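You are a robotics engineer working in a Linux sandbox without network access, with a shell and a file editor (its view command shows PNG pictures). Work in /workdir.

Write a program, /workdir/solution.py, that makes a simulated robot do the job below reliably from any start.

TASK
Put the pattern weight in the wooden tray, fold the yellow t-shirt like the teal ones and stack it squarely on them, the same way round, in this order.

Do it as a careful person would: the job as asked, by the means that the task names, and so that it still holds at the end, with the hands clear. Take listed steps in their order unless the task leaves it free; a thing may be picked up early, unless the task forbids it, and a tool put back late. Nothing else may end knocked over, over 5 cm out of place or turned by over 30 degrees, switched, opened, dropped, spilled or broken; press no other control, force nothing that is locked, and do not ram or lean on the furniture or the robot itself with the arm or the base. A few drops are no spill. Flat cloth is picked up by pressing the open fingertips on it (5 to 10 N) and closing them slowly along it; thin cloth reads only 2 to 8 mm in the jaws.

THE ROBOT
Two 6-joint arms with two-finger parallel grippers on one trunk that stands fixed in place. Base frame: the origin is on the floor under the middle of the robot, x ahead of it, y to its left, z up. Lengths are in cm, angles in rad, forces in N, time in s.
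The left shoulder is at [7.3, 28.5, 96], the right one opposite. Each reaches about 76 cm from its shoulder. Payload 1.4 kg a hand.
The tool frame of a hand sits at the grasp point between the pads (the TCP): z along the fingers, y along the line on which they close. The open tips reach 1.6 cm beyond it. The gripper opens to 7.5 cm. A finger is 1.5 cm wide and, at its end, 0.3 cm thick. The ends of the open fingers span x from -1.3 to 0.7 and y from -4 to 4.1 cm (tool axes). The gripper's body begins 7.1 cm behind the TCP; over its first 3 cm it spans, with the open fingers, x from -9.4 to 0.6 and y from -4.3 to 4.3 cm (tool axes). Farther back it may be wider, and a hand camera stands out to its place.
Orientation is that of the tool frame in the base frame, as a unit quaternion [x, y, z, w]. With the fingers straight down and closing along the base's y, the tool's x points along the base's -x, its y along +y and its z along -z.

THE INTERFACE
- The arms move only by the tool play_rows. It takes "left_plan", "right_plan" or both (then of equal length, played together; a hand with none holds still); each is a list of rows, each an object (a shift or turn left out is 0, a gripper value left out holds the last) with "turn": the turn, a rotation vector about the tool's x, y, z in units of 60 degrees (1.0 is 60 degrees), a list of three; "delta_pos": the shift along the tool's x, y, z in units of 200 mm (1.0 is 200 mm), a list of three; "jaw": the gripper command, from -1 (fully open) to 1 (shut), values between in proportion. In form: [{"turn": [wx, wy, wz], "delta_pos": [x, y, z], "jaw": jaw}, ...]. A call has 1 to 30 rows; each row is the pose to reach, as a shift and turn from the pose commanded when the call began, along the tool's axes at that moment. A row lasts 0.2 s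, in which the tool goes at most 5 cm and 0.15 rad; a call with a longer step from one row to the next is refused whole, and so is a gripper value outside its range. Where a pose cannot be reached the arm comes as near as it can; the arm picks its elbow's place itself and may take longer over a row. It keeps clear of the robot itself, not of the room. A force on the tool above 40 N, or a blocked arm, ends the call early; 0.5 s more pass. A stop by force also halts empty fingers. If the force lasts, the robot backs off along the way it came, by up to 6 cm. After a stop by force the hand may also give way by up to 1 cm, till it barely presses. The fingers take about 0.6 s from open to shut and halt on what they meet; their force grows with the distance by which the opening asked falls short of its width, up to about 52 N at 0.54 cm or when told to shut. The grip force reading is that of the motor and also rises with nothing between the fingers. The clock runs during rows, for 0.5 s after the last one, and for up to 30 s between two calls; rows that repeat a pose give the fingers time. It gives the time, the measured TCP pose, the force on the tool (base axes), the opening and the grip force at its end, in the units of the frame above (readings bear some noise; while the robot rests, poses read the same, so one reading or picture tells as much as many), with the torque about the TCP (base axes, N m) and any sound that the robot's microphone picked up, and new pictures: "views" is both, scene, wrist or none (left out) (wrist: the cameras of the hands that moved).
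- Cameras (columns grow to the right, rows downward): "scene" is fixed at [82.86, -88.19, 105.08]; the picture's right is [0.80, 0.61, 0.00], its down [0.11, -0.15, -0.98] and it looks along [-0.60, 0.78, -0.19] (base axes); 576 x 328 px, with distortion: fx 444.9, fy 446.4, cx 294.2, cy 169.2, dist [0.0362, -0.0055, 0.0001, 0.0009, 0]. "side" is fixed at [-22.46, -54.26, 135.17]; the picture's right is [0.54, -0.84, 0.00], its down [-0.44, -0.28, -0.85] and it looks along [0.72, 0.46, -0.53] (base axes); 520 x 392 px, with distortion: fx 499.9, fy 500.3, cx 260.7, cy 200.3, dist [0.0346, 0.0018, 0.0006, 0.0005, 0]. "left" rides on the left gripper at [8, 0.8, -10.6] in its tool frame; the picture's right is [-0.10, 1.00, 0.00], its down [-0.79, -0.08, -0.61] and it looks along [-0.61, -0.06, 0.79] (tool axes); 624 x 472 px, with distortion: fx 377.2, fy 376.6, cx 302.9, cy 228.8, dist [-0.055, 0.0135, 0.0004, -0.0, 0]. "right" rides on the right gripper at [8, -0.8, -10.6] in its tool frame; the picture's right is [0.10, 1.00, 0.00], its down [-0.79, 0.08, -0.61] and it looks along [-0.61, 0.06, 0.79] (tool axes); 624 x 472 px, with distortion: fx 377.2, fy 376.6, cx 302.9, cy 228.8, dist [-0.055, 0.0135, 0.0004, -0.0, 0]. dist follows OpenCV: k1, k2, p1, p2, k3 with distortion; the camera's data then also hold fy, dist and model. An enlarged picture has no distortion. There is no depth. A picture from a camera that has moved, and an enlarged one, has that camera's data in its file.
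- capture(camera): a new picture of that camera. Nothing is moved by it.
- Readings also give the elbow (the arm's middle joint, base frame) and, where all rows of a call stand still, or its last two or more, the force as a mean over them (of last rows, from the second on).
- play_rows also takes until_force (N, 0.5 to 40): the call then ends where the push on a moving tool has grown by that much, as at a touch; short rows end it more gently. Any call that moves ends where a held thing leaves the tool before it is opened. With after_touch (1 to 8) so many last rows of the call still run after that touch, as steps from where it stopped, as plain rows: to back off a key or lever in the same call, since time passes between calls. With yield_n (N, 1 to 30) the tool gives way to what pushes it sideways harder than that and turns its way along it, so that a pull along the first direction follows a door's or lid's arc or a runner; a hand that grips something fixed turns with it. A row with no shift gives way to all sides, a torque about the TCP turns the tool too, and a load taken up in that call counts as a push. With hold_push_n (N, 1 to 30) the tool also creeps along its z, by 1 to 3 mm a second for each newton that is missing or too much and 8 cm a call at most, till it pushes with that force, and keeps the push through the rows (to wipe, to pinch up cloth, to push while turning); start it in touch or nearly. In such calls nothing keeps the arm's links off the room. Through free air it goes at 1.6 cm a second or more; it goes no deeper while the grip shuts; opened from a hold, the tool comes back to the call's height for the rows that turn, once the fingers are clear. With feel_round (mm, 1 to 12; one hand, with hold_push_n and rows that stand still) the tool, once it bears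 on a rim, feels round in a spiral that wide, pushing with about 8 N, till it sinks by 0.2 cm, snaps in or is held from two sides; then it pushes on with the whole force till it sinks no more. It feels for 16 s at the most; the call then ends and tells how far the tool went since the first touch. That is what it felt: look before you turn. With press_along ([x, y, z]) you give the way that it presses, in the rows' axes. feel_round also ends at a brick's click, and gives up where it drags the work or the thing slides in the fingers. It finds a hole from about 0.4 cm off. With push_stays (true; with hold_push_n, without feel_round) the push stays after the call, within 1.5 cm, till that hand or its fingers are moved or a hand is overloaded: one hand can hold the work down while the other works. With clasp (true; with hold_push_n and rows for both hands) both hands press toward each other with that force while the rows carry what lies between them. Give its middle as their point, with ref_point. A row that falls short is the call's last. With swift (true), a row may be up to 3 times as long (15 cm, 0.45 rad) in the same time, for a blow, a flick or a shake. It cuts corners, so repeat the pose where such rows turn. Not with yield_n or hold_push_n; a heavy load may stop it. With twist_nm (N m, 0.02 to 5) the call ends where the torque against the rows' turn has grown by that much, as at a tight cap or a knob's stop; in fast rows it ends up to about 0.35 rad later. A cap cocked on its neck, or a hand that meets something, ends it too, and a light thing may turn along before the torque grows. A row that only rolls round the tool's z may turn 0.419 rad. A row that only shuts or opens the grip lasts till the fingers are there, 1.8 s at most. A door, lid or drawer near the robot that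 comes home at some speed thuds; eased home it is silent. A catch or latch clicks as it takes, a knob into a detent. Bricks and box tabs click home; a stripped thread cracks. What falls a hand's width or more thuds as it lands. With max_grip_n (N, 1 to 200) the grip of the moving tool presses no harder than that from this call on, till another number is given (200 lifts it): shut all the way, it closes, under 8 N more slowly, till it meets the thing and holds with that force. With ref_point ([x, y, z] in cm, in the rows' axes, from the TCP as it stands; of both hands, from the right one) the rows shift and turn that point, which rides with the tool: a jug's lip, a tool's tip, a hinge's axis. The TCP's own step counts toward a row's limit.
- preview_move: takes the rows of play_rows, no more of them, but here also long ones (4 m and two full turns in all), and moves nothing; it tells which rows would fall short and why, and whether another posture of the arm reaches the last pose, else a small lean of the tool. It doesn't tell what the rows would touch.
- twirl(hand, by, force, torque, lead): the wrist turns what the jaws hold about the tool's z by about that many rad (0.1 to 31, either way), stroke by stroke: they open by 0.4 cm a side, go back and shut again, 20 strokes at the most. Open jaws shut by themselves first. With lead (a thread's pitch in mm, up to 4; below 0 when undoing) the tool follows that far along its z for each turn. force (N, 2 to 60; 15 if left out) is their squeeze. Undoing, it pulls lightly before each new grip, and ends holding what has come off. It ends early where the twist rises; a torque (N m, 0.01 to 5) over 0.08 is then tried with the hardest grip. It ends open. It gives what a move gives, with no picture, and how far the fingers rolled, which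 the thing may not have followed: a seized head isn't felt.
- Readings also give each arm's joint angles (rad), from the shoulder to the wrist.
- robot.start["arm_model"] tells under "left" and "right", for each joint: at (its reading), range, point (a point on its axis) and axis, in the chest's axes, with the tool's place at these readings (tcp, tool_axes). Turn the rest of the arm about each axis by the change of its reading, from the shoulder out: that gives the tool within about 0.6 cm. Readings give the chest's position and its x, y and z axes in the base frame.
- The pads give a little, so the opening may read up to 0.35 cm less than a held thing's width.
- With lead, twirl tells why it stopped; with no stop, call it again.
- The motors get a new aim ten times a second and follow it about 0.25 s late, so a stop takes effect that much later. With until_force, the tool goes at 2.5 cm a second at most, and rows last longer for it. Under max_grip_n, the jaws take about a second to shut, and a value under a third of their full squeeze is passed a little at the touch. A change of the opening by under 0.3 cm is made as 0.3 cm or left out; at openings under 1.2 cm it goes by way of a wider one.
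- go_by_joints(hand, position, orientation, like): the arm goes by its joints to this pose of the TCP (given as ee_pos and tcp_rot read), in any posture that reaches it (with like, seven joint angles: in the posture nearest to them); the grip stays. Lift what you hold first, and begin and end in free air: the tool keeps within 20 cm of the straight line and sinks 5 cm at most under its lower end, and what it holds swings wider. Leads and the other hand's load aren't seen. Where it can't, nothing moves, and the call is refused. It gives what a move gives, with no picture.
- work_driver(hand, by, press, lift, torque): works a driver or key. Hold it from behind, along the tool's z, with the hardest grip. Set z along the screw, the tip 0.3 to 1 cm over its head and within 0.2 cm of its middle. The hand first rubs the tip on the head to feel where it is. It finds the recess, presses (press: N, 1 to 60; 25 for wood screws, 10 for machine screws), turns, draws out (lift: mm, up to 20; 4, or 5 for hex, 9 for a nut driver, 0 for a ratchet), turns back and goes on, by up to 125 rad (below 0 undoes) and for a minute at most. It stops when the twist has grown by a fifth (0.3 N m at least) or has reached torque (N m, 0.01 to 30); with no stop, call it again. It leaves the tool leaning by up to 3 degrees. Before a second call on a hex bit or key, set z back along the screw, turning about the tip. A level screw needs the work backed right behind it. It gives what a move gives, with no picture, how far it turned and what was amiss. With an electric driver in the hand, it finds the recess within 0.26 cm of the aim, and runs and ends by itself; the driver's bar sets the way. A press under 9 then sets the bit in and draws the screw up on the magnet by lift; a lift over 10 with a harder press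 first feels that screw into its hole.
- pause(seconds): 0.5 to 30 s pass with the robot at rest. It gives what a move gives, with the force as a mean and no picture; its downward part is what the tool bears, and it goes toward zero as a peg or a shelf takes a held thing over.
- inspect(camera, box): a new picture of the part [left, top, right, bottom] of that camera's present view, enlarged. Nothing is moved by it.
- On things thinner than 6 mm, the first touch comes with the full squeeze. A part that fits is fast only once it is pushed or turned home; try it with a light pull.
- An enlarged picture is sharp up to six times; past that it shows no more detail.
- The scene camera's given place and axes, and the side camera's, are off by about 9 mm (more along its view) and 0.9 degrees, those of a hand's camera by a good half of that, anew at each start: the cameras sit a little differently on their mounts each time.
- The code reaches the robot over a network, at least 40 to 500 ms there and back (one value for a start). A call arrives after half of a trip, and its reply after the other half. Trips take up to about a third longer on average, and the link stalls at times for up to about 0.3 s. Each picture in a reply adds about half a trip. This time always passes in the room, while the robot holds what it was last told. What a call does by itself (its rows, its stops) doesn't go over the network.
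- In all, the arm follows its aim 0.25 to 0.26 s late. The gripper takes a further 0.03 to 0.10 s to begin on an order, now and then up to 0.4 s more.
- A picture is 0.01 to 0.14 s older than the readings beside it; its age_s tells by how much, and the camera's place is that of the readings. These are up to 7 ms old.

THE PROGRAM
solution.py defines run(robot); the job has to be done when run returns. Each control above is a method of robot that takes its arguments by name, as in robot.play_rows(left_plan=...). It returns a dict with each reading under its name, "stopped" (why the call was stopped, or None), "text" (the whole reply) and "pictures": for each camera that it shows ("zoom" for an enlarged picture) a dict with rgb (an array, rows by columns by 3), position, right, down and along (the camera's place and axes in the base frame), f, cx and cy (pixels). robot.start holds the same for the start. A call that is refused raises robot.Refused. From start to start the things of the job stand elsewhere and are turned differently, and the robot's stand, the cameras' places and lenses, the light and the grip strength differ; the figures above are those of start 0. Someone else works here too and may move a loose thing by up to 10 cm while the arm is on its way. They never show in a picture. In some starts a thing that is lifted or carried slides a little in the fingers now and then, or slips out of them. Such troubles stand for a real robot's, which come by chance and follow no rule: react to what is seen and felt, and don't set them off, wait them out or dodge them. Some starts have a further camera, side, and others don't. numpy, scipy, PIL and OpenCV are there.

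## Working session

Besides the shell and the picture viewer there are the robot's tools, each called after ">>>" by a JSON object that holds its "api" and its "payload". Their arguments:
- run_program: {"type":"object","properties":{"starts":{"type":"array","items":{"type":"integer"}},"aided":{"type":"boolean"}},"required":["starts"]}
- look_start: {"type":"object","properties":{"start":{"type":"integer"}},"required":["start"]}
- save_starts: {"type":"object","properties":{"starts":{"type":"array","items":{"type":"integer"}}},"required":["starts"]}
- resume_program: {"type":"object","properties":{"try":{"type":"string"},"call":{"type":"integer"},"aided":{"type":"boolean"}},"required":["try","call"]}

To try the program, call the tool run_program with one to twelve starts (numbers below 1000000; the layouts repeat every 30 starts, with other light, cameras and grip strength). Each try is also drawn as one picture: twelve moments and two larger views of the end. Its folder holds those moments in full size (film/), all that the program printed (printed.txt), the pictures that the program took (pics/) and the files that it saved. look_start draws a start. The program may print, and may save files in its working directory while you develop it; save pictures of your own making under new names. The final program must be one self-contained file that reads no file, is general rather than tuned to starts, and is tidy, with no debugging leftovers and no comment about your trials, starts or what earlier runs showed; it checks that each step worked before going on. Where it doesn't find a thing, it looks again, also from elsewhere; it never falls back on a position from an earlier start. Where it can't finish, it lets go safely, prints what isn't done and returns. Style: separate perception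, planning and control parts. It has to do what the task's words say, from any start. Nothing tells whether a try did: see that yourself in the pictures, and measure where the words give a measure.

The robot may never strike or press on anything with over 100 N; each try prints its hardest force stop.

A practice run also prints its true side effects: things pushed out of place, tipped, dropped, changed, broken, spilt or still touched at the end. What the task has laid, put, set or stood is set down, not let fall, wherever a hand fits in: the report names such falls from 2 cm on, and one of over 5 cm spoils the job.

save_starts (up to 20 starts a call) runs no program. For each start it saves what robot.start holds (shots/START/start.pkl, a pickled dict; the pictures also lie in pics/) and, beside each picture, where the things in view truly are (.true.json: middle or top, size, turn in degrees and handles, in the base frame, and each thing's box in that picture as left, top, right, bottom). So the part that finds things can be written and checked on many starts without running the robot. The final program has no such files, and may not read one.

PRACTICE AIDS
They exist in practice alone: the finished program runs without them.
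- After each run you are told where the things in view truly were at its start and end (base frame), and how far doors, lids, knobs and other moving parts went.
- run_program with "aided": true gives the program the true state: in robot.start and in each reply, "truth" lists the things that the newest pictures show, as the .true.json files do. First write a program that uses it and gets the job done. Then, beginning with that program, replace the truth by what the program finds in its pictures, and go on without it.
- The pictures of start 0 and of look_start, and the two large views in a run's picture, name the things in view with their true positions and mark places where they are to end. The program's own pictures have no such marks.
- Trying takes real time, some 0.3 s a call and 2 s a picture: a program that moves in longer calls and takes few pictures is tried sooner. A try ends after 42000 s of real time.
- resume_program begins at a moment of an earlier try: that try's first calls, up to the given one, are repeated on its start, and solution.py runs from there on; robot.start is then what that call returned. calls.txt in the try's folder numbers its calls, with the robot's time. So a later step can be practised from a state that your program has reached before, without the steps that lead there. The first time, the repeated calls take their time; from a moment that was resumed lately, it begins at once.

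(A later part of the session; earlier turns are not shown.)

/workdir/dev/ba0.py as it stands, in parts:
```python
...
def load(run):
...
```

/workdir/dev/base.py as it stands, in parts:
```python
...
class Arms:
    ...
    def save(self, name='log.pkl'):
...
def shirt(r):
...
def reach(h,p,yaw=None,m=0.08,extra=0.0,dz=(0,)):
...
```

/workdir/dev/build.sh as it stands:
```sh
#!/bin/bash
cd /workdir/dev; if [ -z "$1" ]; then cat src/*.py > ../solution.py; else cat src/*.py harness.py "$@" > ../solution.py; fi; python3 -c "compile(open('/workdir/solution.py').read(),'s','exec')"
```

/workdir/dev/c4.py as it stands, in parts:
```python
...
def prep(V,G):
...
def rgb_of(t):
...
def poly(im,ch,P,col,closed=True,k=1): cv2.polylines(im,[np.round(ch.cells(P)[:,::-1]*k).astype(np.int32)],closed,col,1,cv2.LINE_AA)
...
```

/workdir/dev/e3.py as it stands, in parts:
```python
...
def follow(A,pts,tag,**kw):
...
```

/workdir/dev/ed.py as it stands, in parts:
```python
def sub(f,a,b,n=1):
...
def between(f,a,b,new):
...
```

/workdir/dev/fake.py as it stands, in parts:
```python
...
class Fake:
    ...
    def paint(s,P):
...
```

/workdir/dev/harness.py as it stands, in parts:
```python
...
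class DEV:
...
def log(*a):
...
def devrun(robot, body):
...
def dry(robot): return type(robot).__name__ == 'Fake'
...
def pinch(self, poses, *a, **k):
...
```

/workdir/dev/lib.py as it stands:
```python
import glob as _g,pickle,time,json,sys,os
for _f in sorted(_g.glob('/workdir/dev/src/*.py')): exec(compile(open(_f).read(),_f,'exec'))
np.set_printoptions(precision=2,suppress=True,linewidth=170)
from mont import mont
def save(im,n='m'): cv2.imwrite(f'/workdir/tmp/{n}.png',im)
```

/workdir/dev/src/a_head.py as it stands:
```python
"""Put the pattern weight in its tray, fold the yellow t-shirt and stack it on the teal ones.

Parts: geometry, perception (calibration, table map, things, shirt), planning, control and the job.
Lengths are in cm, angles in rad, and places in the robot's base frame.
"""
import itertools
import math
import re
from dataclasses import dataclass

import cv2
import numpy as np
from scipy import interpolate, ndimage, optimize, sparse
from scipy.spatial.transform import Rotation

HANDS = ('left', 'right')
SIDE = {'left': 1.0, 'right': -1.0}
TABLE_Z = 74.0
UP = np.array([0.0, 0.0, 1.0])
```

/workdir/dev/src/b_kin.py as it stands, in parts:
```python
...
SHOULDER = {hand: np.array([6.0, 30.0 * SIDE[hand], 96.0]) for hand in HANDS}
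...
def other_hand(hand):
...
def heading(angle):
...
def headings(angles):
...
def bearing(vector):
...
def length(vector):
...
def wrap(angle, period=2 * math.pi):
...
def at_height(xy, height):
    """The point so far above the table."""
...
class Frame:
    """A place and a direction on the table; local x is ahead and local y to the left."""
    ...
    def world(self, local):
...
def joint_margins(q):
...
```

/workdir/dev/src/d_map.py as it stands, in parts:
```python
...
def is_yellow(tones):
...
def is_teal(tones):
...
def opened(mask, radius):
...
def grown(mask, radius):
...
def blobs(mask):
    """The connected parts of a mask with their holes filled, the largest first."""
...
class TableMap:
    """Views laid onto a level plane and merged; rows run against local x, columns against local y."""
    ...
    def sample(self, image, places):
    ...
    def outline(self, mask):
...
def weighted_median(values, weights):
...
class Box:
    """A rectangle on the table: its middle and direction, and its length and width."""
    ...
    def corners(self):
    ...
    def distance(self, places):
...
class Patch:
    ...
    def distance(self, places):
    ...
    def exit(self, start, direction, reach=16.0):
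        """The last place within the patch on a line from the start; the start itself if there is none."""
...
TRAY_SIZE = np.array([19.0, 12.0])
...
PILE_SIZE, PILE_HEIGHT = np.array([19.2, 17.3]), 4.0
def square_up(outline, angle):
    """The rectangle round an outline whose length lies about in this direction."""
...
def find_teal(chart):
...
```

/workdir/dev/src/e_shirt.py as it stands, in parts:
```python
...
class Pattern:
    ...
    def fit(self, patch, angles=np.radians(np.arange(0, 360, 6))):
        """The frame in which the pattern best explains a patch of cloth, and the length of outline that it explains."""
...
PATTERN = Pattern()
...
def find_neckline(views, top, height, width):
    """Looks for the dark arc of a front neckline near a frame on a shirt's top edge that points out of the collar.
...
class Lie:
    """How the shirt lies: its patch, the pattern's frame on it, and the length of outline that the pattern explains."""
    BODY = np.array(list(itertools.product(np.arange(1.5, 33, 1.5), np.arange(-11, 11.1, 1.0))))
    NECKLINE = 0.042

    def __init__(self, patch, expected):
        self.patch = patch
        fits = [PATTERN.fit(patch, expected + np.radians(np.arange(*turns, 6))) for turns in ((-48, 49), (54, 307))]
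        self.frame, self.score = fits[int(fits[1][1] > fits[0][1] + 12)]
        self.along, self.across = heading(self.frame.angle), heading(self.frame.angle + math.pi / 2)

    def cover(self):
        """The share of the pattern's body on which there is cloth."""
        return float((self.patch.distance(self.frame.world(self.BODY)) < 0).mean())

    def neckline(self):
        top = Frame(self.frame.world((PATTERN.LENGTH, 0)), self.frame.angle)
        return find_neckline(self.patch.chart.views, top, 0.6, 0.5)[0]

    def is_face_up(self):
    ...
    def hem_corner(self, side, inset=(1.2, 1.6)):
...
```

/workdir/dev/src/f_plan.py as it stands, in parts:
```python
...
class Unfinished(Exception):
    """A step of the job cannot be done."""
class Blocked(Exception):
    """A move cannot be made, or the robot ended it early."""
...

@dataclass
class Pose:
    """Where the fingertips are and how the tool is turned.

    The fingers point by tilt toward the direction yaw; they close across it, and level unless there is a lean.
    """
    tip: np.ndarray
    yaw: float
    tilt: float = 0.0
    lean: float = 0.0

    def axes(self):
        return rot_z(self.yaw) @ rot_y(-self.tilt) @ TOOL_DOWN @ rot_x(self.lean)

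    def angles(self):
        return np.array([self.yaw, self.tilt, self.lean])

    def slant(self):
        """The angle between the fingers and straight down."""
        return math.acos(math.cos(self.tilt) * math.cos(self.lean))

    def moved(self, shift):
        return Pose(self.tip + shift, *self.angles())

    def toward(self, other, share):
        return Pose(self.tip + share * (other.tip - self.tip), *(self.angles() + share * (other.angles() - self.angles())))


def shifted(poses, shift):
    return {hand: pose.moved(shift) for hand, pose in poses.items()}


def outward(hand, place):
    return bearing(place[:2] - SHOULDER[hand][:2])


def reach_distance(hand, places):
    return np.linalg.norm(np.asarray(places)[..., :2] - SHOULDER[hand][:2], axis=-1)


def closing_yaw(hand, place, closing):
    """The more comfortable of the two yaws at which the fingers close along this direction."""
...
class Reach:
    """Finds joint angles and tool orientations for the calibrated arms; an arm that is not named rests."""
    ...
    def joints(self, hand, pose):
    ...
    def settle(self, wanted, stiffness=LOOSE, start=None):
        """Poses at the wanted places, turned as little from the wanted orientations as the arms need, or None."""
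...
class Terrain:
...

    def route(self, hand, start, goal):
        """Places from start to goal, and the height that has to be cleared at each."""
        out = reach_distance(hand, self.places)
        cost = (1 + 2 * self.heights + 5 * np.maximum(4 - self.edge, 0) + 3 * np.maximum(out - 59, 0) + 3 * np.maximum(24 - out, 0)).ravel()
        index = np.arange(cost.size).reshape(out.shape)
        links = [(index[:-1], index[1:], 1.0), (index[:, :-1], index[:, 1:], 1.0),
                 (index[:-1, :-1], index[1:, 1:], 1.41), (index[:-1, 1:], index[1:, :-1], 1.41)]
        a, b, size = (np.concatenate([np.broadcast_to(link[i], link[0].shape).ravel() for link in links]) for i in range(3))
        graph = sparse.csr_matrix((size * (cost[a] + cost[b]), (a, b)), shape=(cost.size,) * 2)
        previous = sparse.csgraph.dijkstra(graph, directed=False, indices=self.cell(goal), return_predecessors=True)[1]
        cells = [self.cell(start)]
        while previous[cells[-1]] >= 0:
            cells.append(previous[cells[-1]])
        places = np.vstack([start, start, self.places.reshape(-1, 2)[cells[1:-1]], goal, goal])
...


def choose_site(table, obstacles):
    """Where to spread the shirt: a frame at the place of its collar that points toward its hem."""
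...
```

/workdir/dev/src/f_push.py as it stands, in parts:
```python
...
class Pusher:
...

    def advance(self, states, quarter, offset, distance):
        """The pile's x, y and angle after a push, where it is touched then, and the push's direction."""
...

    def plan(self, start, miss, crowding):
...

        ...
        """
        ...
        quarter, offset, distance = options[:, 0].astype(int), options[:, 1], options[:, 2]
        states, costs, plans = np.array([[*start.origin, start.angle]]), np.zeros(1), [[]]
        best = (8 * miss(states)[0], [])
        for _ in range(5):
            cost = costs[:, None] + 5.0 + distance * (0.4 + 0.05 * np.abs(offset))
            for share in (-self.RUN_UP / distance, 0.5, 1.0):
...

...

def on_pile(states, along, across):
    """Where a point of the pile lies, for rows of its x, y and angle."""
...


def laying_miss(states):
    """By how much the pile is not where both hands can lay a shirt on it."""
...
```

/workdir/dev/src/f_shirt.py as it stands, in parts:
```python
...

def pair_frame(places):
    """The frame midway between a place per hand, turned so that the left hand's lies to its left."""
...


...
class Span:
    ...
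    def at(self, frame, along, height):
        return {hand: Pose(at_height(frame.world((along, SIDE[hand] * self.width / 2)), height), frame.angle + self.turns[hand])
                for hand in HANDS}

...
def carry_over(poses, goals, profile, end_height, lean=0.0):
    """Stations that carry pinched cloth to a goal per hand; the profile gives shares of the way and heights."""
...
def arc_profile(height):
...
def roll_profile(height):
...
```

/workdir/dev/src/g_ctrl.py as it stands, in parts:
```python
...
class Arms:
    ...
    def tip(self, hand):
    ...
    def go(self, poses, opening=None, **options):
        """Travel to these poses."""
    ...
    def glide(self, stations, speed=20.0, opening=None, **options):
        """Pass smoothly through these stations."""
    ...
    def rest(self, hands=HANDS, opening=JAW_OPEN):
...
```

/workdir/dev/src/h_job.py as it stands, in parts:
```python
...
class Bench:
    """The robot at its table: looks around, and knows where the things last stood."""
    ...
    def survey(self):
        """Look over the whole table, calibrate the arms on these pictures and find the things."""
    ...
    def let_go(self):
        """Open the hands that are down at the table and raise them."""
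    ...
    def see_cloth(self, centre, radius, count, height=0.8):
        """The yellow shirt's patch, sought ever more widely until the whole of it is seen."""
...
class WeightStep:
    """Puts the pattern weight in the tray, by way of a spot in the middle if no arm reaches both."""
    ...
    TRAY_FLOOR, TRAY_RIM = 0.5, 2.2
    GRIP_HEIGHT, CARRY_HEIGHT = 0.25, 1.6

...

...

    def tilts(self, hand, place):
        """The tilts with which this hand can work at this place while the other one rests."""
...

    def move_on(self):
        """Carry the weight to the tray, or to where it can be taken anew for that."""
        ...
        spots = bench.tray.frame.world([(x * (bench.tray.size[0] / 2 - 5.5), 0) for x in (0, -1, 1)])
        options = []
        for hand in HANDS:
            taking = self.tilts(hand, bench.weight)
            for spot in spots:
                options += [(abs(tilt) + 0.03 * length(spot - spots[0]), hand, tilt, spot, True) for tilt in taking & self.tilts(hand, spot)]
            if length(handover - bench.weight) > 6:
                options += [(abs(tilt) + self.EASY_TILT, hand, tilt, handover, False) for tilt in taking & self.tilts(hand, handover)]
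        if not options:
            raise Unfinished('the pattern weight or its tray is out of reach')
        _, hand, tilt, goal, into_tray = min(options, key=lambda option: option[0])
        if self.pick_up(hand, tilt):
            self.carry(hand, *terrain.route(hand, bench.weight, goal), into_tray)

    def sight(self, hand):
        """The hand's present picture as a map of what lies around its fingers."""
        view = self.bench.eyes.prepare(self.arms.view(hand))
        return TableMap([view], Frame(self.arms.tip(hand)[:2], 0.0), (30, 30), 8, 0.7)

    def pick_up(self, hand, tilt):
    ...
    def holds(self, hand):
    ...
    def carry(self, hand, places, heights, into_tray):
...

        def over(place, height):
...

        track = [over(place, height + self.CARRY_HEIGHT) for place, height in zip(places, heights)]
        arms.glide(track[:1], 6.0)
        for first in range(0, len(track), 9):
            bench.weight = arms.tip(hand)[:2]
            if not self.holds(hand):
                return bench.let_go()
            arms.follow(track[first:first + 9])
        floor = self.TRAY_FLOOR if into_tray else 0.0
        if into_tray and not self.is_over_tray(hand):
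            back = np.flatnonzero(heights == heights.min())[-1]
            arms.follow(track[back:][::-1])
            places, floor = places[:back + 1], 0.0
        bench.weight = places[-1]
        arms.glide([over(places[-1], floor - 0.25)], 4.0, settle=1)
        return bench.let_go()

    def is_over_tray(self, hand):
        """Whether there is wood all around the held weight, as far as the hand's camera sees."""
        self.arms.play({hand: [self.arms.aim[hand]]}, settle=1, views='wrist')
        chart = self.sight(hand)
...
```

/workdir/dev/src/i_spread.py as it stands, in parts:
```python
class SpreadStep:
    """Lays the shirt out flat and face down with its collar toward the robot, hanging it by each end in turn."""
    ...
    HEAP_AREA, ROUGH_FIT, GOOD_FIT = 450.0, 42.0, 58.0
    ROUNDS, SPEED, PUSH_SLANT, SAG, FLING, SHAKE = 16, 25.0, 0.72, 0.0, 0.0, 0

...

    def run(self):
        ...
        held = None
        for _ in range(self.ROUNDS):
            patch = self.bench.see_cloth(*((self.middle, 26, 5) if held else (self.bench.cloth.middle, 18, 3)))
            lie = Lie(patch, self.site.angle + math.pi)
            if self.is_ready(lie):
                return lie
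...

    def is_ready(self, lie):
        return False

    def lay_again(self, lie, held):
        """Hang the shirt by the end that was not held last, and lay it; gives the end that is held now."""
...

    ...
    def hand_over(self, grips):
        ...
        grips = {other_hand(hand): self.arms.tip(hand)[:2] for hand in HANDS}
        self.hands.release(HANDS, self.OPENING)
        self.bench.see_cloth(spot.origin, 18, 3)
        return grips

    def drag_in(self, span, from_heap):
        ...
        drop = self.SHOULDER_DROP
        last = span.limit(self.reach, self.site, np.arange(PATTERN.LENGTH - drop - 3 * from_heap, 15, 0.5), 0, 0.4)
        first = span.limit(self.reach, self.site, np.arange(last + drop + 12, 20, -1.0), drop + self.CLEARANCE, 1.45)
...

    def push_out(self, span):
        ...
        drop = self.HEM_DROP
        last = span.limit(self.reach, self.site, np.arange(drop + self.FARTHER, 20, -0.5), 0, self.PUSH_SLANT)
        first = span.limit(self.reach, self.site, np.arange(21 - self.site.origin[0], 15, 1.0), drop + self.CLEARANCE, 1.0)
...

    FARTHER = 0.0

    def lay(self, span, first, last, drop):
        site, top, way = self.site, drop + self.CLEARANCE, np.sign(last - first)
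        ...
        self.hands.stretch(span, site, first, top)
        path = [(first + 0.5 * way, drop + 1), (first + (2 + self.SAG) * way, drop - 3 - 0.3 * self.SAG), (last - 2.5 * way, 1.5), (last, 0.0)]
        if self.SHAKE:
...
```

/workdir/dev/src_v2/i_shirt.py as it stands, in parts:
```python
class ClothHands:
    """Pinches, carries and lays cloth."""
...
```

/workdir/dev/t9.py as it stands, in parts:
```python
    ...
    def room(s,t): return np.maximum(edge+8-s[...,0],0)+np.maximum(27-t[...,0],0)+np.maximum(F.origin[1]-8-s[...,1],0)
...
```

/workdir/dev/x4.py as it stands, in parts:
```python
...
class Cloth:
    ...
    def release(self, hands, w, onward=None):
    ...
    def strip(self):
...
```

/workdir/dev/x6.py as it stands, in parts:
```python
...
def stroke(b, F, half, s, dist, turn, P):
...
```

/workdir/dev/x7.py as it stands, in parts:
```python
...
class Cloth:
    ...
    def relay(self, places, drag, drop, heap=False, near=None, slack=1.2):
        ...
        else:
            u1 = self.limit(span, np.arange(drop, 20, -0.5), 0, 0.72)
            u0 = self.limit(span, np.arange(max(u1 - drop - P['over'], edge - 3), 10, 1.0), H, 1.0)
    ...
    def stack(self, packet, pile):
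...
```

```bash
cd /workdir/dev; python3 - <<'E'
from ed import *
# ---- perception
sub('src/e_shirt.py','''    def neckline(self):''','''    def creases(self):
        """The share of the body on which narrow shades show creases."""
        chart, places = self.patch.chart, self.frame.world(self.MIDDLE)
        shades, weights = [], []
        for layer, weight in zip(chart.layers, chart.weights):
            fine, coarse = (ndimage.gaussian_filter(layer[..., 2], width * chart.scale) for width in (0.25, 0.9))
            shades.append(np.abs(chart.sample(fine - coarse, places)))
            weights.append(chart.sample(weight * ndimage.minimum_filter(weight > 0, 4 * chart.scale), places))
        return float((weighted_median(np.array(shades), np.array(weights)) > 0.05).mean())

    def extent(self, side, first, last):
        """The outermost point on one side within a stretch of the pattern's length, as its x and its distance from the middle."""
        local = self.frame.local(self.patch.outline) * (1, side)
        return local[np.argmax(local[:, 1] - 100 * ((local[:, 0] < first) | (local[:, 0] > last)))]

    def neckline(self):''')
sub('src/e_shirt.py','''    NECKLINE = 0.042

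    def __init__(self, patch, expected):
        self.patch = patch
        fits = [PATTERN.fit(patch, expected + np.radians(np.arange(*turns, 6))) for turns in ((-48, 49), (54, 307))]
        self.frame, self.score = fits[int(fits[1][1] > fits[0][1] + 12)]
        self.along, self.across = heading(self.frame.angle), heading(self.frame.angle + math.pi / 2)
''','''    MIDDLE = np.array(list(itertools.product(np.arange(4, 32, 0.5), np.arange(-10, 10.1, 0.25))))
    NECKLINE = 0.042

    def __init__(self, patch, frame, score=0.0):
        self.patch, self.frame, self.score = patch, frame, score
        self.along, self.across = heading(frame.angle), heading(frame.angle + math.pi / 2)

    @classmethod
    def fitted(cls, patch, expected):
        """With its collar in about the expected direction, unless another fits much better."""
        fits = [PATTERN.fit(patch, expected + np.radians(np.arange(*turns, 6))) for turns in ((-48, 49), (54, 307))]
        return cls(patch, *fits[int(fits[1][1] > fits[0][1] + 12)])
''')
open('src/e_shirt.py','a').write('''

def collar_darkness(views, box, height):
    """How plainly a neckline shows at the front end of a folded shirt."""
    return find_neckline(views, Frame(box.frame.world((PILE_SIZE[0] / 2 - 0.3, 0)), box.frame.angle), height, 0.8)[0]


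def turned_to_collar(views, outline, height, expected):
    """The box of a folded shirt, pointing to the end where its collar shows; in doubt, in the expected direction."""
    boxes = [square_up(outline, expected + quarter * math.pi / 2) for quarter in range(4)]
    return max(boxes, key=lambda box: collar_darkness(views, box, height) + 0.008 * math.cos(box.frame.angle - expected))
''')
# ---- planning
sub('src/f_shirt.py','''        return {hand: Pose(at_height(frame.world((along, SIDE[hand] * self.width / 2)), height), frame.angle + self.turns[hand])
                for hand in HANDS}''','''        lean = np.clip((26 - self.width) / 40, 0, 0.25)
        return {hand: Pose(at_height(frame.world((along, SIDE[hand] * self.width / 2)), height),
                           frame.angle + self.turns[hand], 0.15, SIDE[hand] * lean) for hand in HANDS}''')
sub('src/f_shirt.py','''def pair_frame(places):''','''def single_pinch(reach, places, closing):
    """The pose of the hand that best closes along a direction, at the first of these places where one can."""
    for place in places:
        options = []
        for hand in HANDS:
            poses = reach.settle({hand: Pose(at_height(place, 0.0), closing_yaw(hand, place, closing))}, Reach.LEVEL)
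            if poses and abs(poses[hand].lean) < 0.1:
                askew = abs(wrap(poses[hand].yaw + math.pi / 2 - closing, math.pi))
                options.append((2 * askew + abs(poses[hand].tilt) + 0.02 * reach_distance(hand, place), poses))
        if options:
            return min(options, key=lambda option: option[0])[1]
    raise Blocked('the cloth is out of reach')


def pair_frame(places):''')
between('src/f_plan.py','    def route(self, hand, start, goal):','        index = np.arange(cost.size)','''    def route(self, start, goal, strain):
        """Places from start to goal, and the height that has to be cleared at each; strain tells the arm's at a place."""
        strains = np.apply_along_axis(strain, -1, self.places)
        cost = (1 + 2 * self.heights + 5 * np.maximum(4 - self.edge, 0) + 100 * (strains > 0) + 4 * grown(strains > 0, 1)).ravel()
''')
sub('src/f_plan.py','reshape(out.shape)','reshape(strains.shape)')
between('src/f_push.py','def laying_miss',None,'''def miss_of(goal, tolerance, turn_tolerance):
    """A function that tells, for rows of the pile's x, y and angle, by how much they are off this goal."""
    def miss(states):
        beyond = np.maximum(np.abs(goal.local(states[..., :2])) - tolerance, 0).sum(-1)
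        return beyond + 15 * np.maximum(np.abs(wrap(states[..., 2] - goal.angle)) - turn_tolerance, 0)

    return miss


def crowding_of(table, home, obstacles):
    """A function that tells how much the pile and the fingers that touch it lack room."""
    farthest_right = table.local(home.origin)[1] - 8

    def crowding(states, touch):
        on_table = table.local(states[..., :2])
        found = [7 - on_table[..., 0], farthest_right - on_table[..., 1], 26 - touch[..., 0]]
        for box in obstacles:
            rim = [box.distance(on_pile(states, *(corner * PILE_SIZE / 2))) for corner in np.array(list(itertools.product((-1, 0, 1), repeat=2)))]
            found += [3 - box.distance(touch), 1.2 - np.min(rim, axis=0)]
        return np.maximum(found, 0).sum(0)

    return crowding
''')
between('src/f_push.py','@dataclass\nclass Stroke','    def advance(','''@dataclass
class Stroke:
    """A hand's push on the pile: in which quarter of its frame, how far to the right of its middle, and how far."""
    hand: str
    quarter: int
    offset: float
    distance: float


class Pusher:
    """Plans pushes with the shut fingertips, which go ahead of the hand so that they touch the lowest shirt only."""
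    GYRATION, GIVE = 7.2, 0.3
    RUN_UP, TIP_HEIGHT, LEAD, LEAST_LEAD = 3.0, 0.7, 0.55, 0.1
    RADII, ANGLES = np.arange(20, 72, 2.5), np.radians(np.arange(-180, 181, 15))
    SLANTS = sorted(itertools.product(np.arange(-0.6, 0.7, 0.15), (0.55, 0.4, 0.25, 0.1, 0.7, 0.85)),
                    key=lambda slant: abs(slant[0]) + 4 * abs(slant[1] - 0.55))

    def __init__(self, reach):
        self.reach, self.leads = reach, {}
        for hand in HANDS:
            leads = [[self.best_lead(hand, SHOULDER[hand][:2] + (radius, 0), angle) for angle in self.ANGLES] for radius in self.RADII]
            self.leads[hand] = interpolate.RegularGridInterpolator((self.RADII, self.ANGLES), leads, bounds_error=False, fill_value=-1.0)

    def pose(self, hand, place, direction, side, tilt=0.0, lead=LEAD):
        """The pose that pushes at this place with the back of one finger or the other."""
        yaw = outward(hand, place) + wrap(direction + side * math.pi / 2 - outward(hand, place))
        return Pose(at_height(place - 0.3 * heading(direction), self.TIP_HEIGHT), yaw, tilt, side * lead)

    def best_lead(self, hand, place, direction):
        for (tilt, lead), side in itertools.product(self.SLANTS, (1, -1)):
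            if joint_margins(self.reach.joints(hand, self.pose(hand, place, direction, side, tilt, lead))).min() > Reach.JOINT_MARGIN:
                return min(lead, self.LEAD)
        return -1.0

    def lead(self, hand, places, directions):
        away = places - SHOULDER[hand][:2]
        return self.leads[hand](np.stack([np.linalg.norm(away, axis=-1), wrap(directions - np.arctan2(away[..., 1], away[..., 0]))], -1))

''')
between('src/f_push.py','            cost = costs[:, None] + 5.0','def on_pile','''            cost, awkward = costs[:, None] + 5.0 + distance * (0.4 + 0.05 * np.abs(offset)), 0.0
            for share in (-self.RUN_UP / distance, 0.5, 1.0):
                after, touch, direction = self.advance(states[:, None], quarter, offset, share * distance)
                leads = np.array([self.lead(hand, touch, direction) for hand in HANDS])
                awkward = awkward + (self.LEAD - leads) * (2 + distance) + 100 * (leads < self.LEAST_LEAD)
                cost = cost + 10 * crowding(after, touch)
            awkward = awkward + 0.01 * np.array([reach_distance(hand, touch) for hand in HANDS])
            cost, hands = cost + awkward.min(0), awkward.argmin(0).ravel()
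            order = np.argsort(cost + 2.0 * miss(after), axis=None)[:4000]
            order = order[np.sort(np.unique(np.round(after.reshape(-1, 3)[order] / (2, 2, 0.12)), axis=0, return_index=True)[1])[:250]]
            order = np.append(order, np.argmin(cost + 8 * miss(after)))
            states, costs = after.reshape(-1, 3)[order], cost.ravel()[order]
            plans = [plans[before] + [Stroke(HANDS[hand], quarter[k], offset[k], distance[k])]
                     for before, k, hand in zip(*np.divmod(order, len(options)), hands[order])]
            best = min(best, (costs[-1] + 8 * miss(states[-1]), plans[-1]), key=lambda option: option[0])
        return best[1]

    def outcome(self, frame, stroke):
        state = self.advance(state_of(frame), *(np.array(value) for value in (stroke.quarter, stroke.offset, stroke.distance)))[0]
        return Frame(state[:2], state[2])

    def rows(self, frame, stroke):
        """The poses of a stroke from its run-up on."""
        hand, way = stroke.hand, stroke.distance + self.GIVE
        distances = np.linspace(-self.RUN_UP, way, math.ceil((way + self.RUN_UP) / 1.2) + 1)
        same = np.ones(len(distances), int)
        _, places, directions = self.advance(state_of(frame), stroke.quarter * same, stroke.offset * same, distances)
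        options = []
        for side in (1, -1):
            track = []
            for place, direction in zip(places, directions):
                poses = self.reach.settle({hand: self.pose(hand, place, direction, side)}, np.array([3.0, 0.7, 2.0]), track[-1] if track else None)
                if poses is None or side * poses[hand].lean < 0:
                    break
                track.append(poses)
            turned = [abs(wrap(poses[hand].yaw - outward(hand, places[0]))) for poses in track]
            options.append((max(turned, default=0) - len(track), side, track))
        track = min(options)[2]
        if len(track) < 4:
            raise Blocked('the pile cannot be pushed from that side')
        return track


def state_of(frame):
    return np.array([*frame.origin, frame.angle])


''')
sub('src/f_push.py','np.array([[*start.origin, start.angle]])','state_of(start)[None]')
# ---- job
between('src/h_job.py','''        options = []
        for hand in HANDS:
            taking''','    def sight(','''        options = []
        for hand in HANDS:
            taking = self.tilts(hand, bench.weight)
            for goals in (spots, [handover] * (length(handover - bench.weight) > 6)):
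                ways = [(abs(tilt) + 0.03 * length(goal - goals[0]), tilt, goal) for goal in goals for tilt in taking & self.tilts(hand, goal)]
                if ways:
                    cost, tilt, goal = min(ways, key=lambda way: way[0])
                    places, heights = terrain.route(bench.weight, goal, functools.partial(self.strain, hand, tilt, 2.0))
                    cost += self.EASY_TILT * (goals is not spots) + 0.15 * max(heights.max() - self.TRAY_RIM, 0)
                    options.append((cost, hand, tilt, places, heights, goals is spots))
        if not options:
            raise Unfinished('the pattern weight or its tray is out of reach')
        _, hand, tilt, *way = min(options, key=lambda option: option[0])
        if self.pick_up(hand, tilt):
            self.carry(hand, *way)

''')
between('src/h_job.py','    def tilts(self','    def move_on','''    def strain(self, hand, tilt, height, place):
        return self.reach.strains({hand: Pose(at_height(place, height), outward(hand, place), tilt)}).max()

    def tilts(self, hand, place):
        """The tilts with which this hand can work at this place while the other one rests."""
        return {tilt for tilt in np.arange(-0.4, self.MOST_TILT, 0.02) if not any(self.strain(hand, tilt, height, place) for height in (0, 5))}

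''')
between('src/h_job.py','        track = [over(place','    def is_over_tray','''        track = [over(place, height + self.CARRY_HEIGHT) for place, height in zip(places, heights)]
        sag = self.USUAL_SAG
        arms.glide([shifted(track[0], sag * UP)], 6.0)
        for first in range(0, len(track), 6):
            bench.weight = arms.tip(hand)[:2]
            if not self.holds(hand):
                return bench.let_go()
            sag = np.clip((sag + arms.pose[hand].tip[2] - arms.tip(hand)[2]) / 2, 0.5, 2.0)
            arms.follow([shifted(poses, sag * UP) for poses in track[first:first + 6]])
        floor = self.TRAY_FLOOR if into_tray else 0.0
        if into_tray and not self.is_over_tray(hand):
            back = np.flatnonzero(heights == heights.min())[-1]
            arms.follow([shifted(poses, sag * UP) for poses in track[back:][::-1]])
            places, floor = places[:back + 1], 0.0
        bench.weight = places[-1]
        arms.glide([over(places[-1], floor - 0.25)], 4.0, settle=1)
        return bench.let_go()

''')
sub('src/h_job.py','GRIP_HEIGHT, CARRY_HEIGHT = 0.25, 1.6','GRIP_HEIGHT, CARRY_HEIGHT, USUAL_SAG = 0.25, 1.5, 1.0')
sub('src/a_head.py','import itertools','import functools\nimport itertools')
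# ---- spread
sub('src/i_spread.py','''    ROUNDS, SPEED, PUSH_SLANT, SAG, FLING, SHAKE = 16, 25.0, 0.72, 0.0, 0.0, 0''','''    ROUNDS = 20''')
sub('src/i_spread.py','''        for _ in range(self.ROUNDS):''','''        for tried in range(self.ROUNDS):''')
sub('src/i_spread.py','''Lie(patch, self.site.angle + math.pi)
            if self.is_ready(lie):''','''Lie.fitted(patch, self.site.angle + math.pi)
            if held == 'hem' and self.is_ready(lie, tried / self.ROUNDS):''')
between('src/i_spread.py','    def is_ready','    def lay_again','''    def is_ready(self, lie, patience):
        """Whether the shirt lies smooth and face down with both sleeves showing; more is let pass as patience runs out."""
        sleeves = min(lie.extent(side, 21, 29)[1] for side in (1, -1))
        return (lie.score > 72 - 15 * patience and lie.cover() > 0.98 and lie.creases() < 0.01 + 0.1 * patience
                and sleeves > 15.5 - 4 * patience and abs(wrap(lie.frame.angle - math.pi - self.site.angle)) < 0.2 and not lie.is_face_up())

''')
sub('src/i_spread.py','drop + self.FARTHER, 20, -0.5), 0, self.PUSH_SLANT)','drop, 20, -0.5), 0, 0.72)')
sub('src/i_spread.py','    FARTHER = 0.0\n\n','')
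between('src/i_spread.py','        path = [(first','        self.hands.release(HANDS, self.OPENING)\n' if 0 else None,'''        path = [(first + 0.5 * way, drop + 1), (first + 3 * way, drop - 3), (last - 2.5 * way, 1.5), (last, 0.0)]
        self.hands.carry([span.at(site, along, height) for along, height in path], 25, settle=1)
        self.hands.release(HANDS, self.OPENING)
''')
sub('src/i_spread.py','3 * from_heap, 15, 0.5), 0, 0.4)','3 * from_heap, 15, 0.5), 0, 0.45)')
E
cat > src/j_fold.py <<'E'


class FoldStep:
    """Folds the spread shirt: both sides in, then the collar's half over onto the hem's."""
    FOLD_LINE, BULGE = 8.75, 1.3
    SLEEVE_AT, SLEEVE_TO = 24.5, 26.5
    GRIP_APART, COLLAR_TO = 13.2, 1.5

    def __init__(self, bench):
        self.bench, self.reach, self.hands = bench, bench.reach, ClothHands(bench.arms)

    def run(self, lie):
        """Gives the folded shirt's box, which points to its collar."""
        for side in (1, -1):
            self.fold_hem_corner(lie, side)
        for side in (-1, 1):
            self.fold_edge(lie, side, self.SLEEVE_AT, self.SLEEVE_TO)
        self.roll_collar(self.tuck_in(lie))
        patch = self.bench.see_cloth(lie.frame.world((7, 0)), 13, 3, 1.5)
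        return square_up(patch.outline, lie.frame.angle - math.pi)

    def fold_hem_corner(self, lie, side):
        corner = lie.hem_corner(side, (1.1, 1.0))
        poses = single_pinch(self.reach, [corner + back * lie.along for back in range(8)], bearing(lie.across))
        goals = {hand: lie.frame.world((lie.frame.local(pose.tip[:2])[0] + 0.3, 1.5 * side)) for hand, pose in poses.items()}
        poses = self.hands.pinch(poses, 4.0, goals, drawn=2.0)
        self.hands.carry(carry_over(poses, goals, roll_profile(3.5), 0.8, 0.5), 14, settle=1)
        self.hands.release(list(poses), 2.0)

    def fold_edge(self, lie, side, at, to):
        """Take the side's edge at one place along the shirt and lay it over the fold line at another."""
        place = lie.patch.exit(lie.frame.world((at, 6 * side)), side * lie.across, 18) - 1.1 * side * lie.across
        goal = lie.frame.world((to, 2 * side * self.FOLD_LINE - lie.frame.local(place)[1]))
        poses = single_pinch(self.reach, [place], bearing(lie.across))
        poses = self.hands.pinch(poses, 3.0, dict.fromkeys(poses, lie.frame.world((at, 0))))
        self.hands.carry(carry_over(poses, dict.fromkeys(poses, goal), arc_profile(max(0.38 * length(goal - place), 2.5)), 1.0, 0.6), 14, settle=1)
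        self.hands.release(list(poses), 2.0)

    def tuck_in(self, lie):
        """Fold in what still stands out over the fold lines; gives how the strip lies then."""
        return Lie(self.bench.see_cloth(lie.frame.world((19, 0)), 21, 3, 1.2), lie.frame)

    def roll_collar(self, strip):
        middle = np.mean([side * strip.extent(side, 22, 32)[1] for side in (1, -1)])
        across = {hand: middle - SIDE[hand] * self.GRIP_APART / 2 for hand in HANDS}
        places = {hand: strip.patch.exit(strip.frame.world((26, y)), strip.along, 24) - 1.6 * strip.along for hand, y in across.items()}
        wanted = {hand: Pose(at_height(place, 0), bearing(-strip.along) - SIDE[hand] * math.pi / 2, 0.3) for hand, place in places.items()}
        poses = self.reach.track([wanted], np.array([4.0, 0.7, 8.0]), wanted)[0]
        goals = {hand: strip.frame.world((self.COLLAR_TO, y)) for hand, y in across.items()}
        poses = self.hands.pinch(poses, 3.0, goals)
        self.hands.carry(carry_over(poses, goals, roll_profile(6.5), 3.0), 14, settle=1)
        self.hands.release(HANDS, 2.5)
E
cat > src/k_stack.py <<'E'


class StackStep:
    """Slides the pile up to the folded shirt, where both hands reach it, draws the shirt onto it and slides it back."""
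    GAP, GRIP_APART, GRIP_INSET, LIFT = 1.7, 13.2, 2.0, 9.0

    def __init__(self, bench):
        self.bench, self.arms, self.reach, self.hands = bench, bench.arms, bench.reach, ClothHands(bench.arms)
        self.pusher = Pusher(bench.reach)
        self.home, self.loaded = None, False

    def run(self, packet):
        bench = self.bench
        self.home = self.find_pile()
        goal = Frame(packet.frame.world((-(packet.size[0] + PILE_SIZE[0]) / 2 - self.GAP, 0)), packet.frame.angle)
        self.slide(miss_of(goal, 0.8, 0.08), [bench.tray, packet])
        self.draw_on(packet)
        self.loaded = True
        bench.see_cloth(bench.pile.frame.origin, 13, 3, PILE_HEIGHT + 1.5)
        self.slide(miss_of(self.home, 1.2, 0.1), [bench.tray])
        bench.see_cloth(bench.pile.frame.origin, 13, 3, PILE_HEIGHT + 1.5)
        self.arms.rest()

    def find_pile(self):
        """Find the pile anew, and the end at which its collars lie."""
        bench = self.bench
        for radius, count in ((15, 3), (30, 6)):
            chart = bench.chart(bench.pile.frame.origin, radius, count, PILE_HEIGHT - 1, 6)
            teal = find_teal(chart)
            if teal is not None:
                bench.pile = turned_to_collar(chart.views, chart.outline(teal), PILE_HEIGHT, bench.table.angle)
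                return bench.pile.frame
        raise Unfinished('the teal t-shirts are lost from sight')

    def follow_pile(self, guess, hands):
        bench = self.bench
        chart = bench.chart(guess.origin, 13, 2, PILE_HEIGHT + (0.5 if self.loaded else -1), 6, hands)
        found = blobs(opened(is_teal(chart.tones) | (is_yellow(chart.tones) & self.loaded), chart.scale))
        bench.pile = square_up(chart.outline(found[0]), guess.angle)

    def slide(self, miss, obstacles):
        """Push the pile, looking after each push, until it misses its goal by little."""
        bench, arms = self.bench, self.arms
        crowding = crowding_of(bench.table, self.home, obstacles)
        for _ in range(16):
            frame = bench.pile.frame
            strokes = self.pusher.plan(frame, miss, crowding) if miss(state_of(frame)) > 0.6 else []
            if not strokes:
                break
            hand, rows = strokes[0].hand, self.pusher.rows(frame, strokes[0])
            back = rows[-3][hand].tip - rows[-1][hand].tip
            arms.rest([other_hand(hand)])
            arms.go(shifted(rows[0], 10 * UP), 0.0, settle=1)
            arms.glide(rows[:1], 14)
            arms.follow(rows[1:], settle=1)
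            arms.glide([shifted(rows[-1], back), shifted(rows[-1], back + 10 * UP)], 15)
            self.follow_pile(self.pusher.outcome(frame, strokes[0]), [hand])
        return miss(state_of(bench.pile.frame))

    def draw_on(self, packet):
        """Lift the folded shirt by its fold and draw it onto the pile."""
        pile, fold = self.bench.pile.frame, -packet.size[0] / 2
        wanted = {hand: Pose(at_height(packet.frame.world((fold + self.GRIP_INSET, SIDE[hand] * self.GRIP_APART / 2)), 0), packet.frame.angle)
                  for hand in HANDS}
        poses = self.reach.track([wanted], np.array([4.0, 0.7, 8.0]), wanted)[0]
        poses = self.hands.pinch(poses, 3.5, {hand: pose.tip[:2] + heading(packet.frame.angle) for hand, pose in poses.items()}, 9.0)

        def at(frame, along, height):
            return {hand: Pose(at_height(frame.world((along, packet.frame.local(pose.tip[:2])[1])), height),
                               pose.yaw + wrap(frame.angle - packet.frame.angle), pose.tilt, pose.lean) for hand, pose in poses.items()}

        end = fold + 1.5
        self.hands.carry([at(packet.frame, fold + self.GRIP_INSET - 0.3, 3), at(packet.frame, fold, self.LIFT), at(pile, 0, self.LIFT),
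                          at(pile, end + 2, self.LIFT - 1), at(pile, end, PILE_HEIGHT + 0.8)], 10, settle=1)
        self.hands.release(HANDS, 2.5)
E
cat >> harness.py <<'E'
_plan = Pusher.plan
def plan(self, start, miss, crowding):
    p = _plan(self, start, miss, crowding); log('PLAN', start.origin, round(math.degrees(start.angle)), 'miss %.1f' % miss(state_of(start)), [(s.hand[0], int(s.quarter), float(s.offset), float(s.distance)) for s in p], teal()); return p
Pusher.plan = plan
_ready = SpreadStep.is_ready
def is_ready(self, lie, pat):
    r = _ready(self, lie, pat); log('LIE', r, lie.frame.origin, round(math.degrees(lie.frame.angle)), round(lie.score), round(lie.cover(), 2), 'cr %.3f nk %.3f' % (lie.creases(), lie.neckline()), [lie.extent(s, 21, 29) for s in (1, -1)]); return r
SpreadStep.is_ready = is_ready
def profile(lie):
    L = lie.frame.local(lie.patch.outline); out = []
    for x in (2, 6, 12, 18, 22, 26, 30, 33, 35):
        m = np.abs(L[:, 0] - x) < 0.4; out.append('%d:%.1f/%.1f' % (x, -L[m, 1].min(), L[m, 1].max()) if m.any() else '')
    log('PROFILE', L[:, 0].min().round(1), L[:, 0].max().round(1), *out)
_roll = FoldStep.roll_collar
def roll_collar(self, strip): profile(strip); return _roll(self, strip)
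FoldStep.roll_collar = roll_collar
_draw = StackStep.draw_on
def draw_on(self, packet): log('PACKET', packet.frame.origin, round(math.degrees(packet.frame.angle)), packet.size, 'PILE', self.bench.pile.frame.origin, round(math.degrees(self.bench.pile.frame.angle)), self.bench.pile.size, teal()); return _draw(self, packet)
StackStep.draw_on = draw_on
E
cat > y2.py <<'E'
def body(robot):
    b = Bench(robot); b.survey()
    if not dry(robot): WeightStep(b).run()
    else:
        WeightStep(b).move_on(); b.weight = b.tray.frame.origin
        robot.weight = False; ClothHands.stretch = lambda *a: None; ClothHands.holding = lambda s: HANDS
    b.site = choose_site(b.table, [b.tray, b.pile]); log('site', b.site)
    if dry(robot):
        F = Frame(b.site.world((38.5, 0)), b.site.angle + math.pi); robot.paint(F.world(PATTERN.outline)); lie = Lie.fitted(b.see_cloth(b.site.world((19, 0)), 26, 5), F.angle)
        _t, _r = FoldStep.tuck_in, FoldStep.roll_collar
        FoldStep.tuck_in = lambda s, l: (robot.paint(F.world([(0, 9), (36, 9), (38.5, 4), (38.5, -4), (36, -9), (0, -9)])), _t(s, l))[1]
        FoldStep.roll_collar = lambda s, l: (_r(s, l), robot.paint(F.world([(-2.8, 8.7), (16.2, 8.7), (16.2, -8.7), (-2.8, -8.7)])))
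        def fp(s, g, h): b.pile = Box(g, PILE_SIZE); s.loaded and robot.paint(b.pile.corners())
        StackStep.follow_pile = fp
    else: lie = SpreadStep(b).run()
    log('MARK flat', DEV.n)
    StackStep(b).run(FoldStep(b).run(lie))
def run(robot): devrun(robot, body)
E
./build.sh y2.py; for k in 7 0; do python3 fake.py $k; grep -h "BLOCKED\|site\|Error\|PLAN\|PACKET" ../tmp/fake/log.txt | cut -c1-130 | head -20; grep -A3 Traceback ../tmp/fake/log.txt; done
```

```text
real 26
7 308.6000000000001
site Frame(origin=array([23.,  0.]), angle=np.float64(0.0))
PLAN [ 37.3 -47.8] 37 miss 57.3 [('r', 1, -4.0, 8.0), ('r', 1, 0.0, 10.0), ('r', 1, 0.0, 10.0), ('r', 1, 0.0, 10.0), ('r', 1, 0.0,
PLAN [ 34.7 -40.4] 1 miss 39.4 [('r', 1, 0.0, 10.0), ('r', 1, 0.0, 10.0), ('r', 1, 0.0, 10.0), ('r', 1, 0.0, 10.0)] t(37.3 -49.0 3
PLAN [ 34.5 -30.4] 1 miss 29.4 [('r', 1, 0.0, 10.0), ('r', 1, 0.0, 10.0), ('r', 1, 0.0, 10.0)] t(37.3 -49.0 37) 0(37.2 -48.8 34)
PLAN [ 34.2 -20.4] 1 miss 19.4 [('r', 1, 0.0, 10.0), ('r', 1, 0.0, 10.0)] t(37.3 -49.0 37) 0(37.2 -48.8 34)
PLAN [ 34.  -10.4] 1 miss 9.4 [('r', 1, 0.0, 10.0)] t(37.3 -49.0 37) 0(37.2 -48.8 34)
PACKET [54.7 -0. ] 0 [18.7 17.2] PILE [33.7 -0.4] 1 [19.2 17.3] t(37.3 -49.0 37) 0(37.2 -48.8 34)
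PLAN [33.7 -0.4] 1 miss 71.0 [('l', 3, 0.0, 10.0), ('l', 3, 0.0, 10.0), ('r', 3, 0.0, 10.0), ('r', 3, 0.0, 10.0), ('r', 3, 4.0, 8.
PLAN [ 34.  -10.4] 1 miss 57.1 [('l', 3, 0.0, 10.0), ('r', 3, 0.0, 10.0), ('r', 3, 0.0, 10.0), ('r', 3, 4.0, 8.0)] t(37.3 -49.0 37
PLAN [ 34.2 -20.4] 1 miss 43.1 [('r', 3, 0.0, 10.0), ('r', 3, 0.0, 10.0), ('r', 3, 4.0, 8.0)] t(37.3 -49.0 37) 0(37.2 -48.8 34)
PLAN [ 34.5 -30.4] 1 miss 29.2 [('r', 3, 0.0, 10.0), ('r', 3, 4.0, 8.0)] t(37.3 -49.0 37) 0(37.2 -48.8 34)
PLAN [ 34.7 -40.4] 1 miss 15.3 [('r', 3, 4.0, 8.0)] t(37.3 -49.0 37) 0(37.2 -48.8 34)
real 26
0 301.2000000000001
site Frame(origin=array([ 30. , -16.5]), angle=np.float64(0.17453292519943295))
PLAN [ 55.8 -59.3] -27 miss 61.2 [('r', 1, 0.0, 3.0), ('r', 1, 1.3, 8.0), ('r', 1, 0.0, 3.0), ('r', 1, 1.3, 10.0), ('r', 1, 1.3, 8
PLAN [ 57.1 -56.6] -27 miss 60.6 [('r', 1, 1.3, 10.0), ('r', 1, 0.0, 1.5), ('r', 1, 1.3, 10.0), ('r', 1, 1.3, 6.0)] t(55.7 -61.7 -
PLAN [ 60.6 -47.2] -13 miss 53.1 [('r', 1, 0.0, 3.0), ('r', 1, 1.3, 8.0), ('r', 1, 1.3, 8.0)] t(55.7 -61.7 -26) 0(55.9 -61.5 -29)
PLAN [ 61.2 -44.3] -13 miss 51.5 [('r', 1, 1.3, 10.0), ('r', 1, 1.3, 6.0)] t(55.7 -61.7 -26) 0(55.9 -61.5 -29)
PLAN [ 62.2 -34.4] 2 miss 40.7 [('r', 1, 1.3, 6.0)] t(55.7 -61.7 -26) 0(55.9 -61.5 -29)
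PLAN [ 61.6 -28.4] 10 miss 34.2 [] t(55.7 -61.7 -26) 0(55.9 -61.5 -29)
PACKET [ 60.9 -10.7] 10 [18.4 16.8] PILE [ 61.6 -28.4] 10 [19.2 17.3] t(55.7 -61.7 -26) 0(55.9 -61.5 -29)
PLAN [ 61.6 -28.4] 10 miss 44.9 [('r', 3, -1.3, 8.0), ('r', 3, -1.3, 10.0), ('r', 3, 0.0, 10.0), ('r', 3, -1.3, 4.5)] t(55.7 -61.7
PLAN [ 62.2 -36.4] -1 miss 30.9 [('r', 3, -1.3, 10.0), ('r', 3, 0.0, 10.0), ('r', 3, -1.3, 4.5)] t(55.7 -61.7 -26) 0(55.9 -61.5 -2
PLAN [ 60.7 -46.3] -16 miss 14.5 [('r', 3, 0.0, 10.0), ('r', 3, -1.3, 4.5)] t(55.7 -61.7 -26) 0(55.9 -61.5 -29)
PLAN [ 58.  -55.9] -16 miss 4.4 [('r', 3, -1.3, 4.5)] t(55.7 -61.7 -26) 0(55.9 -61.5 -29)
```

```bash
cd /workdir/dev; cat > lays.py <<'E'
from ld import *
def layouts():
    if os.path.exists('st/layouts.pkl'): return pickle.load(open('st/layouts.pkl','rb'))
    out={}
    for k in range(30):
        T={}
        for f in glob.glob(f'../shots/{k}/**/*.true.json',recursive=True):
            J=json.load(open(f));J=J if isinstance(J,list) else J.get('things',J)
            for t in J:
                if 'centre' in t: T[t['name']+('0' if 'teal' in t['name'] and t['centre'][2]<76 else '')]=t
        out[k]=T
    pickle.dump(out,open('st/layouts.pkl','wb'));return out
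def scene(k):
    T=layouts()[k];tr=T['wooden tray'];a=wrap(math.radians(tr['yaw']+90),math.pi);c=np.array(tr['centre'][:2])
    p=T.get('folded teal t-shirt') or T['folded teal t-shirt0']
    return Frame(heading(a)*(c@heading(a)-22),a),Box(Frame(c,a),TRAY_SIZE),Box(Frame(np.array(p['centre'][:2]),wrap(math.radians(p['yaw']+90))),np.array([18.4,16.8]))
if __name__=='__main__':
    for k in range(30):
        try: t,tr,p=scene(k)
        except KeyError as e: print(k,'missing',e);continue
        s=choose_site(t,[tr,p]);print(k,'e%.0f'%length(t.origin),round(math.degrees(t.angle)),'tray',tr.frame.origin,'pile',p.frame.origin,round(math.degrees(p.frame.angle)),'site',s.origin,round(math.degrees(s.angle)),'far %.1f'%max(reach_distance(h,s.world((37.4,12*SIDE[h]))) for h in HANDS))
E
python3 lays.py
```

```text
0 e28 0 tray [50.  12.5] pile [ 55.7 -61.7] -26 site [ 30.  -16.5] 10 far 65.2
1 missing 'folded teal t-shirt0'
2 e23 0 tray [45.  17.5] pile [ 41.6 -48.9] 19 site [ 27. -12.] 10 far 61.2
3 e23 0 tray [45.  17.5] pile [ 42.9 -51.4] 34 site [ 27. -12.] 10 far 61.2
4 missing 'folded teal t-shirt0'
5 e33 0 tray [55.  22.5] pile [ 53.6 -52.8] 28 site [32.  -4.5] 0 far 67.3
6 e28 0 tray [50.  32.5] pile [ 51.3 -36.9] -36 site [27.  0.] 0 far 61.1
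7 e13 0 tray [35.  27.5] pile [ 37.3 -49. ] 37 site [23.  0.] 0 far 57.3
8 e23 0 tray [45.  12.5] pile [ 55.9 -57.2] -6 site [ 27. -21.] 20 far 61.2
9 e13 0 tray [35.  17.5] pile [ 40.6 -59.6] 26 site [ 27. -12.] 10 far 61.2
10 e13 0 tray [35.  27.5] pile [ 37.8 -44.9] 17 site [23.  0.] 0 far 57.3
11 e28 0 tray [50.  22.5] pile [ 49.6 -43.9] -1 site [27.  -4.5] 0 far 62.6
12 e23 0 tray [45.  17.5] pile [ 51.2 -44. ] 37 site [ 27. -12.] 10 far 61.2
13 e33 0 tray [55.  17.5] pile [ 54.1 -44. ] 25 site [32. -9.] 0 far 68.9
14 e28 0 tray [50.  22.5] pile [ 49. -45.] 29 site [27.  -4.5] 0 far 62.6
15 e23 0 tray [45.  22.5] pile [ 46.2 -53.2] 30 site [26.  -4.5] 0 far 61.7
16 missing 'folded teal t-shirt0'
17 e23 -45 tray [65.4  1.8] pile [ 27.6 -53.8] -6 site [33.  -1.5] -50 far 79.9
18 missing 'folded teal t-shirt0'
19 e18 0 tray [40.  22.5] pile [ 49.5 -50.2] 5 site [26.  -4.5] 0 far 61.7
20 e13 0 tray [35.  17.5] pile [ 42.  -55.5] -11 site [ 27. -12.] 10 far 61.2
21 e23 0 tray [45.  27.5] pile [ 47.7 -47.8] -7 site [23.  0.] 0 far 57.3
22 e23 0 tray [45.  17.5] pile [ 48.8 -56.2] 39 site [ 27. -12.] 10 far 61.2
23 missing 'folded teal t-shirt0'
24 e18 0 tray [40.  22.5] pile [ 45.9 -51.3] 23 site [26.  -4.5] 0 far 61.7
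25 missing 'folded teal t-shirt0'
26 e28 0 tray [50.  22.5] pile [ 54.3 -52.5] 12 site [27.  -4.5] 0 far 62.6
27 e33 0 tray [55.  37.5] pile [ 56.9 -31.7] -25 site [32.  0.] 0 far 65.9
28 e28 0 tray [50.  12.5] pile [ 47.8 -57.6] 12 site [ 30.  -16.5] 10 far 65.2
29 e28 0 tray [50.  17.5] pile [ 43.7 -55.6] 12 site [28. -9.] 0 far 65.2
```

```bash
cd /workdir/dev; cat > t17.py <<'E'
import c4,pickle
L=pickle.load(open('st/layouts.pkl','rb'))
for k in (1,4,18,23):
    T=c4.load(f'../runs/007_start{k}')[1];L[k]['folded teal t-shirt']=[t for n,t in T.items() if 'teal' in n][0]
for k in (16,25): L[k].update({n:t for n,t in pickle.load(open(f'../runs/026_start{k}/ch01_run.pkl','rb'))['truth'].items() if 'teal' in n})
pickle.dump(L,open('st/layouts.pkl','wb'))
E
python3 t17.py; python3 lays.py | grep -E "^(1|4|16|18|23|25) "
cat > t18.py <<'E'
import c4
from lays import *
ims=[]
for k in (4,23,17):
    V,T,M,G=c4.load(f'../runs/007_start{k}');c4.prep(V,G);ch=TableMap(V,Frame(np.array([42.,0]),0),(100,160),4,0.7);im=rgb_of(ch.tones)
    t,tr,p=scene(k);s=choose_site(t,[tr,p]);poly(im,ch,Frame(s.world((38.5,0)),s.angle+math.pi).world(PATTERN.outline),(0,0,255))
    for h in HANDS: poly(im,ch,SHOULDER[h][:2]+66*headings(np.linspace(-2,2,50)),(255,0,0),False)
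    ims.append(im)
save(np.hstack(ims))
E
python3 t18.py
```

```text
1 e23 0 tray [45.  17.5] pile [ 58. -58.] -14 site [ 27. -12.] 10 far 61.2
4 e23 45 tray [15.9 47.7] pile [68.5  2.5] 78 site [33.   1.5] 50 far 79.9
16 e28 0 tray [50.  27.5] pile [ 53.1 -48.3] 35 site [27.  0.] 0 far 61.1
18 e28 0 tray [50.  12.5] pile [ 59.  -63.9] -22 site [ 30.  -16.5] 10 far 65.2
23 e23 45 tray [15.9 47.7] pile [70.8  1.3] 47 site [32.   1.5] 40 far 77.7
25 e23 0 tray [45.  22.5] pile [ 57. -53.] -1 site [26.  -4.5] 0 far 61.7
```

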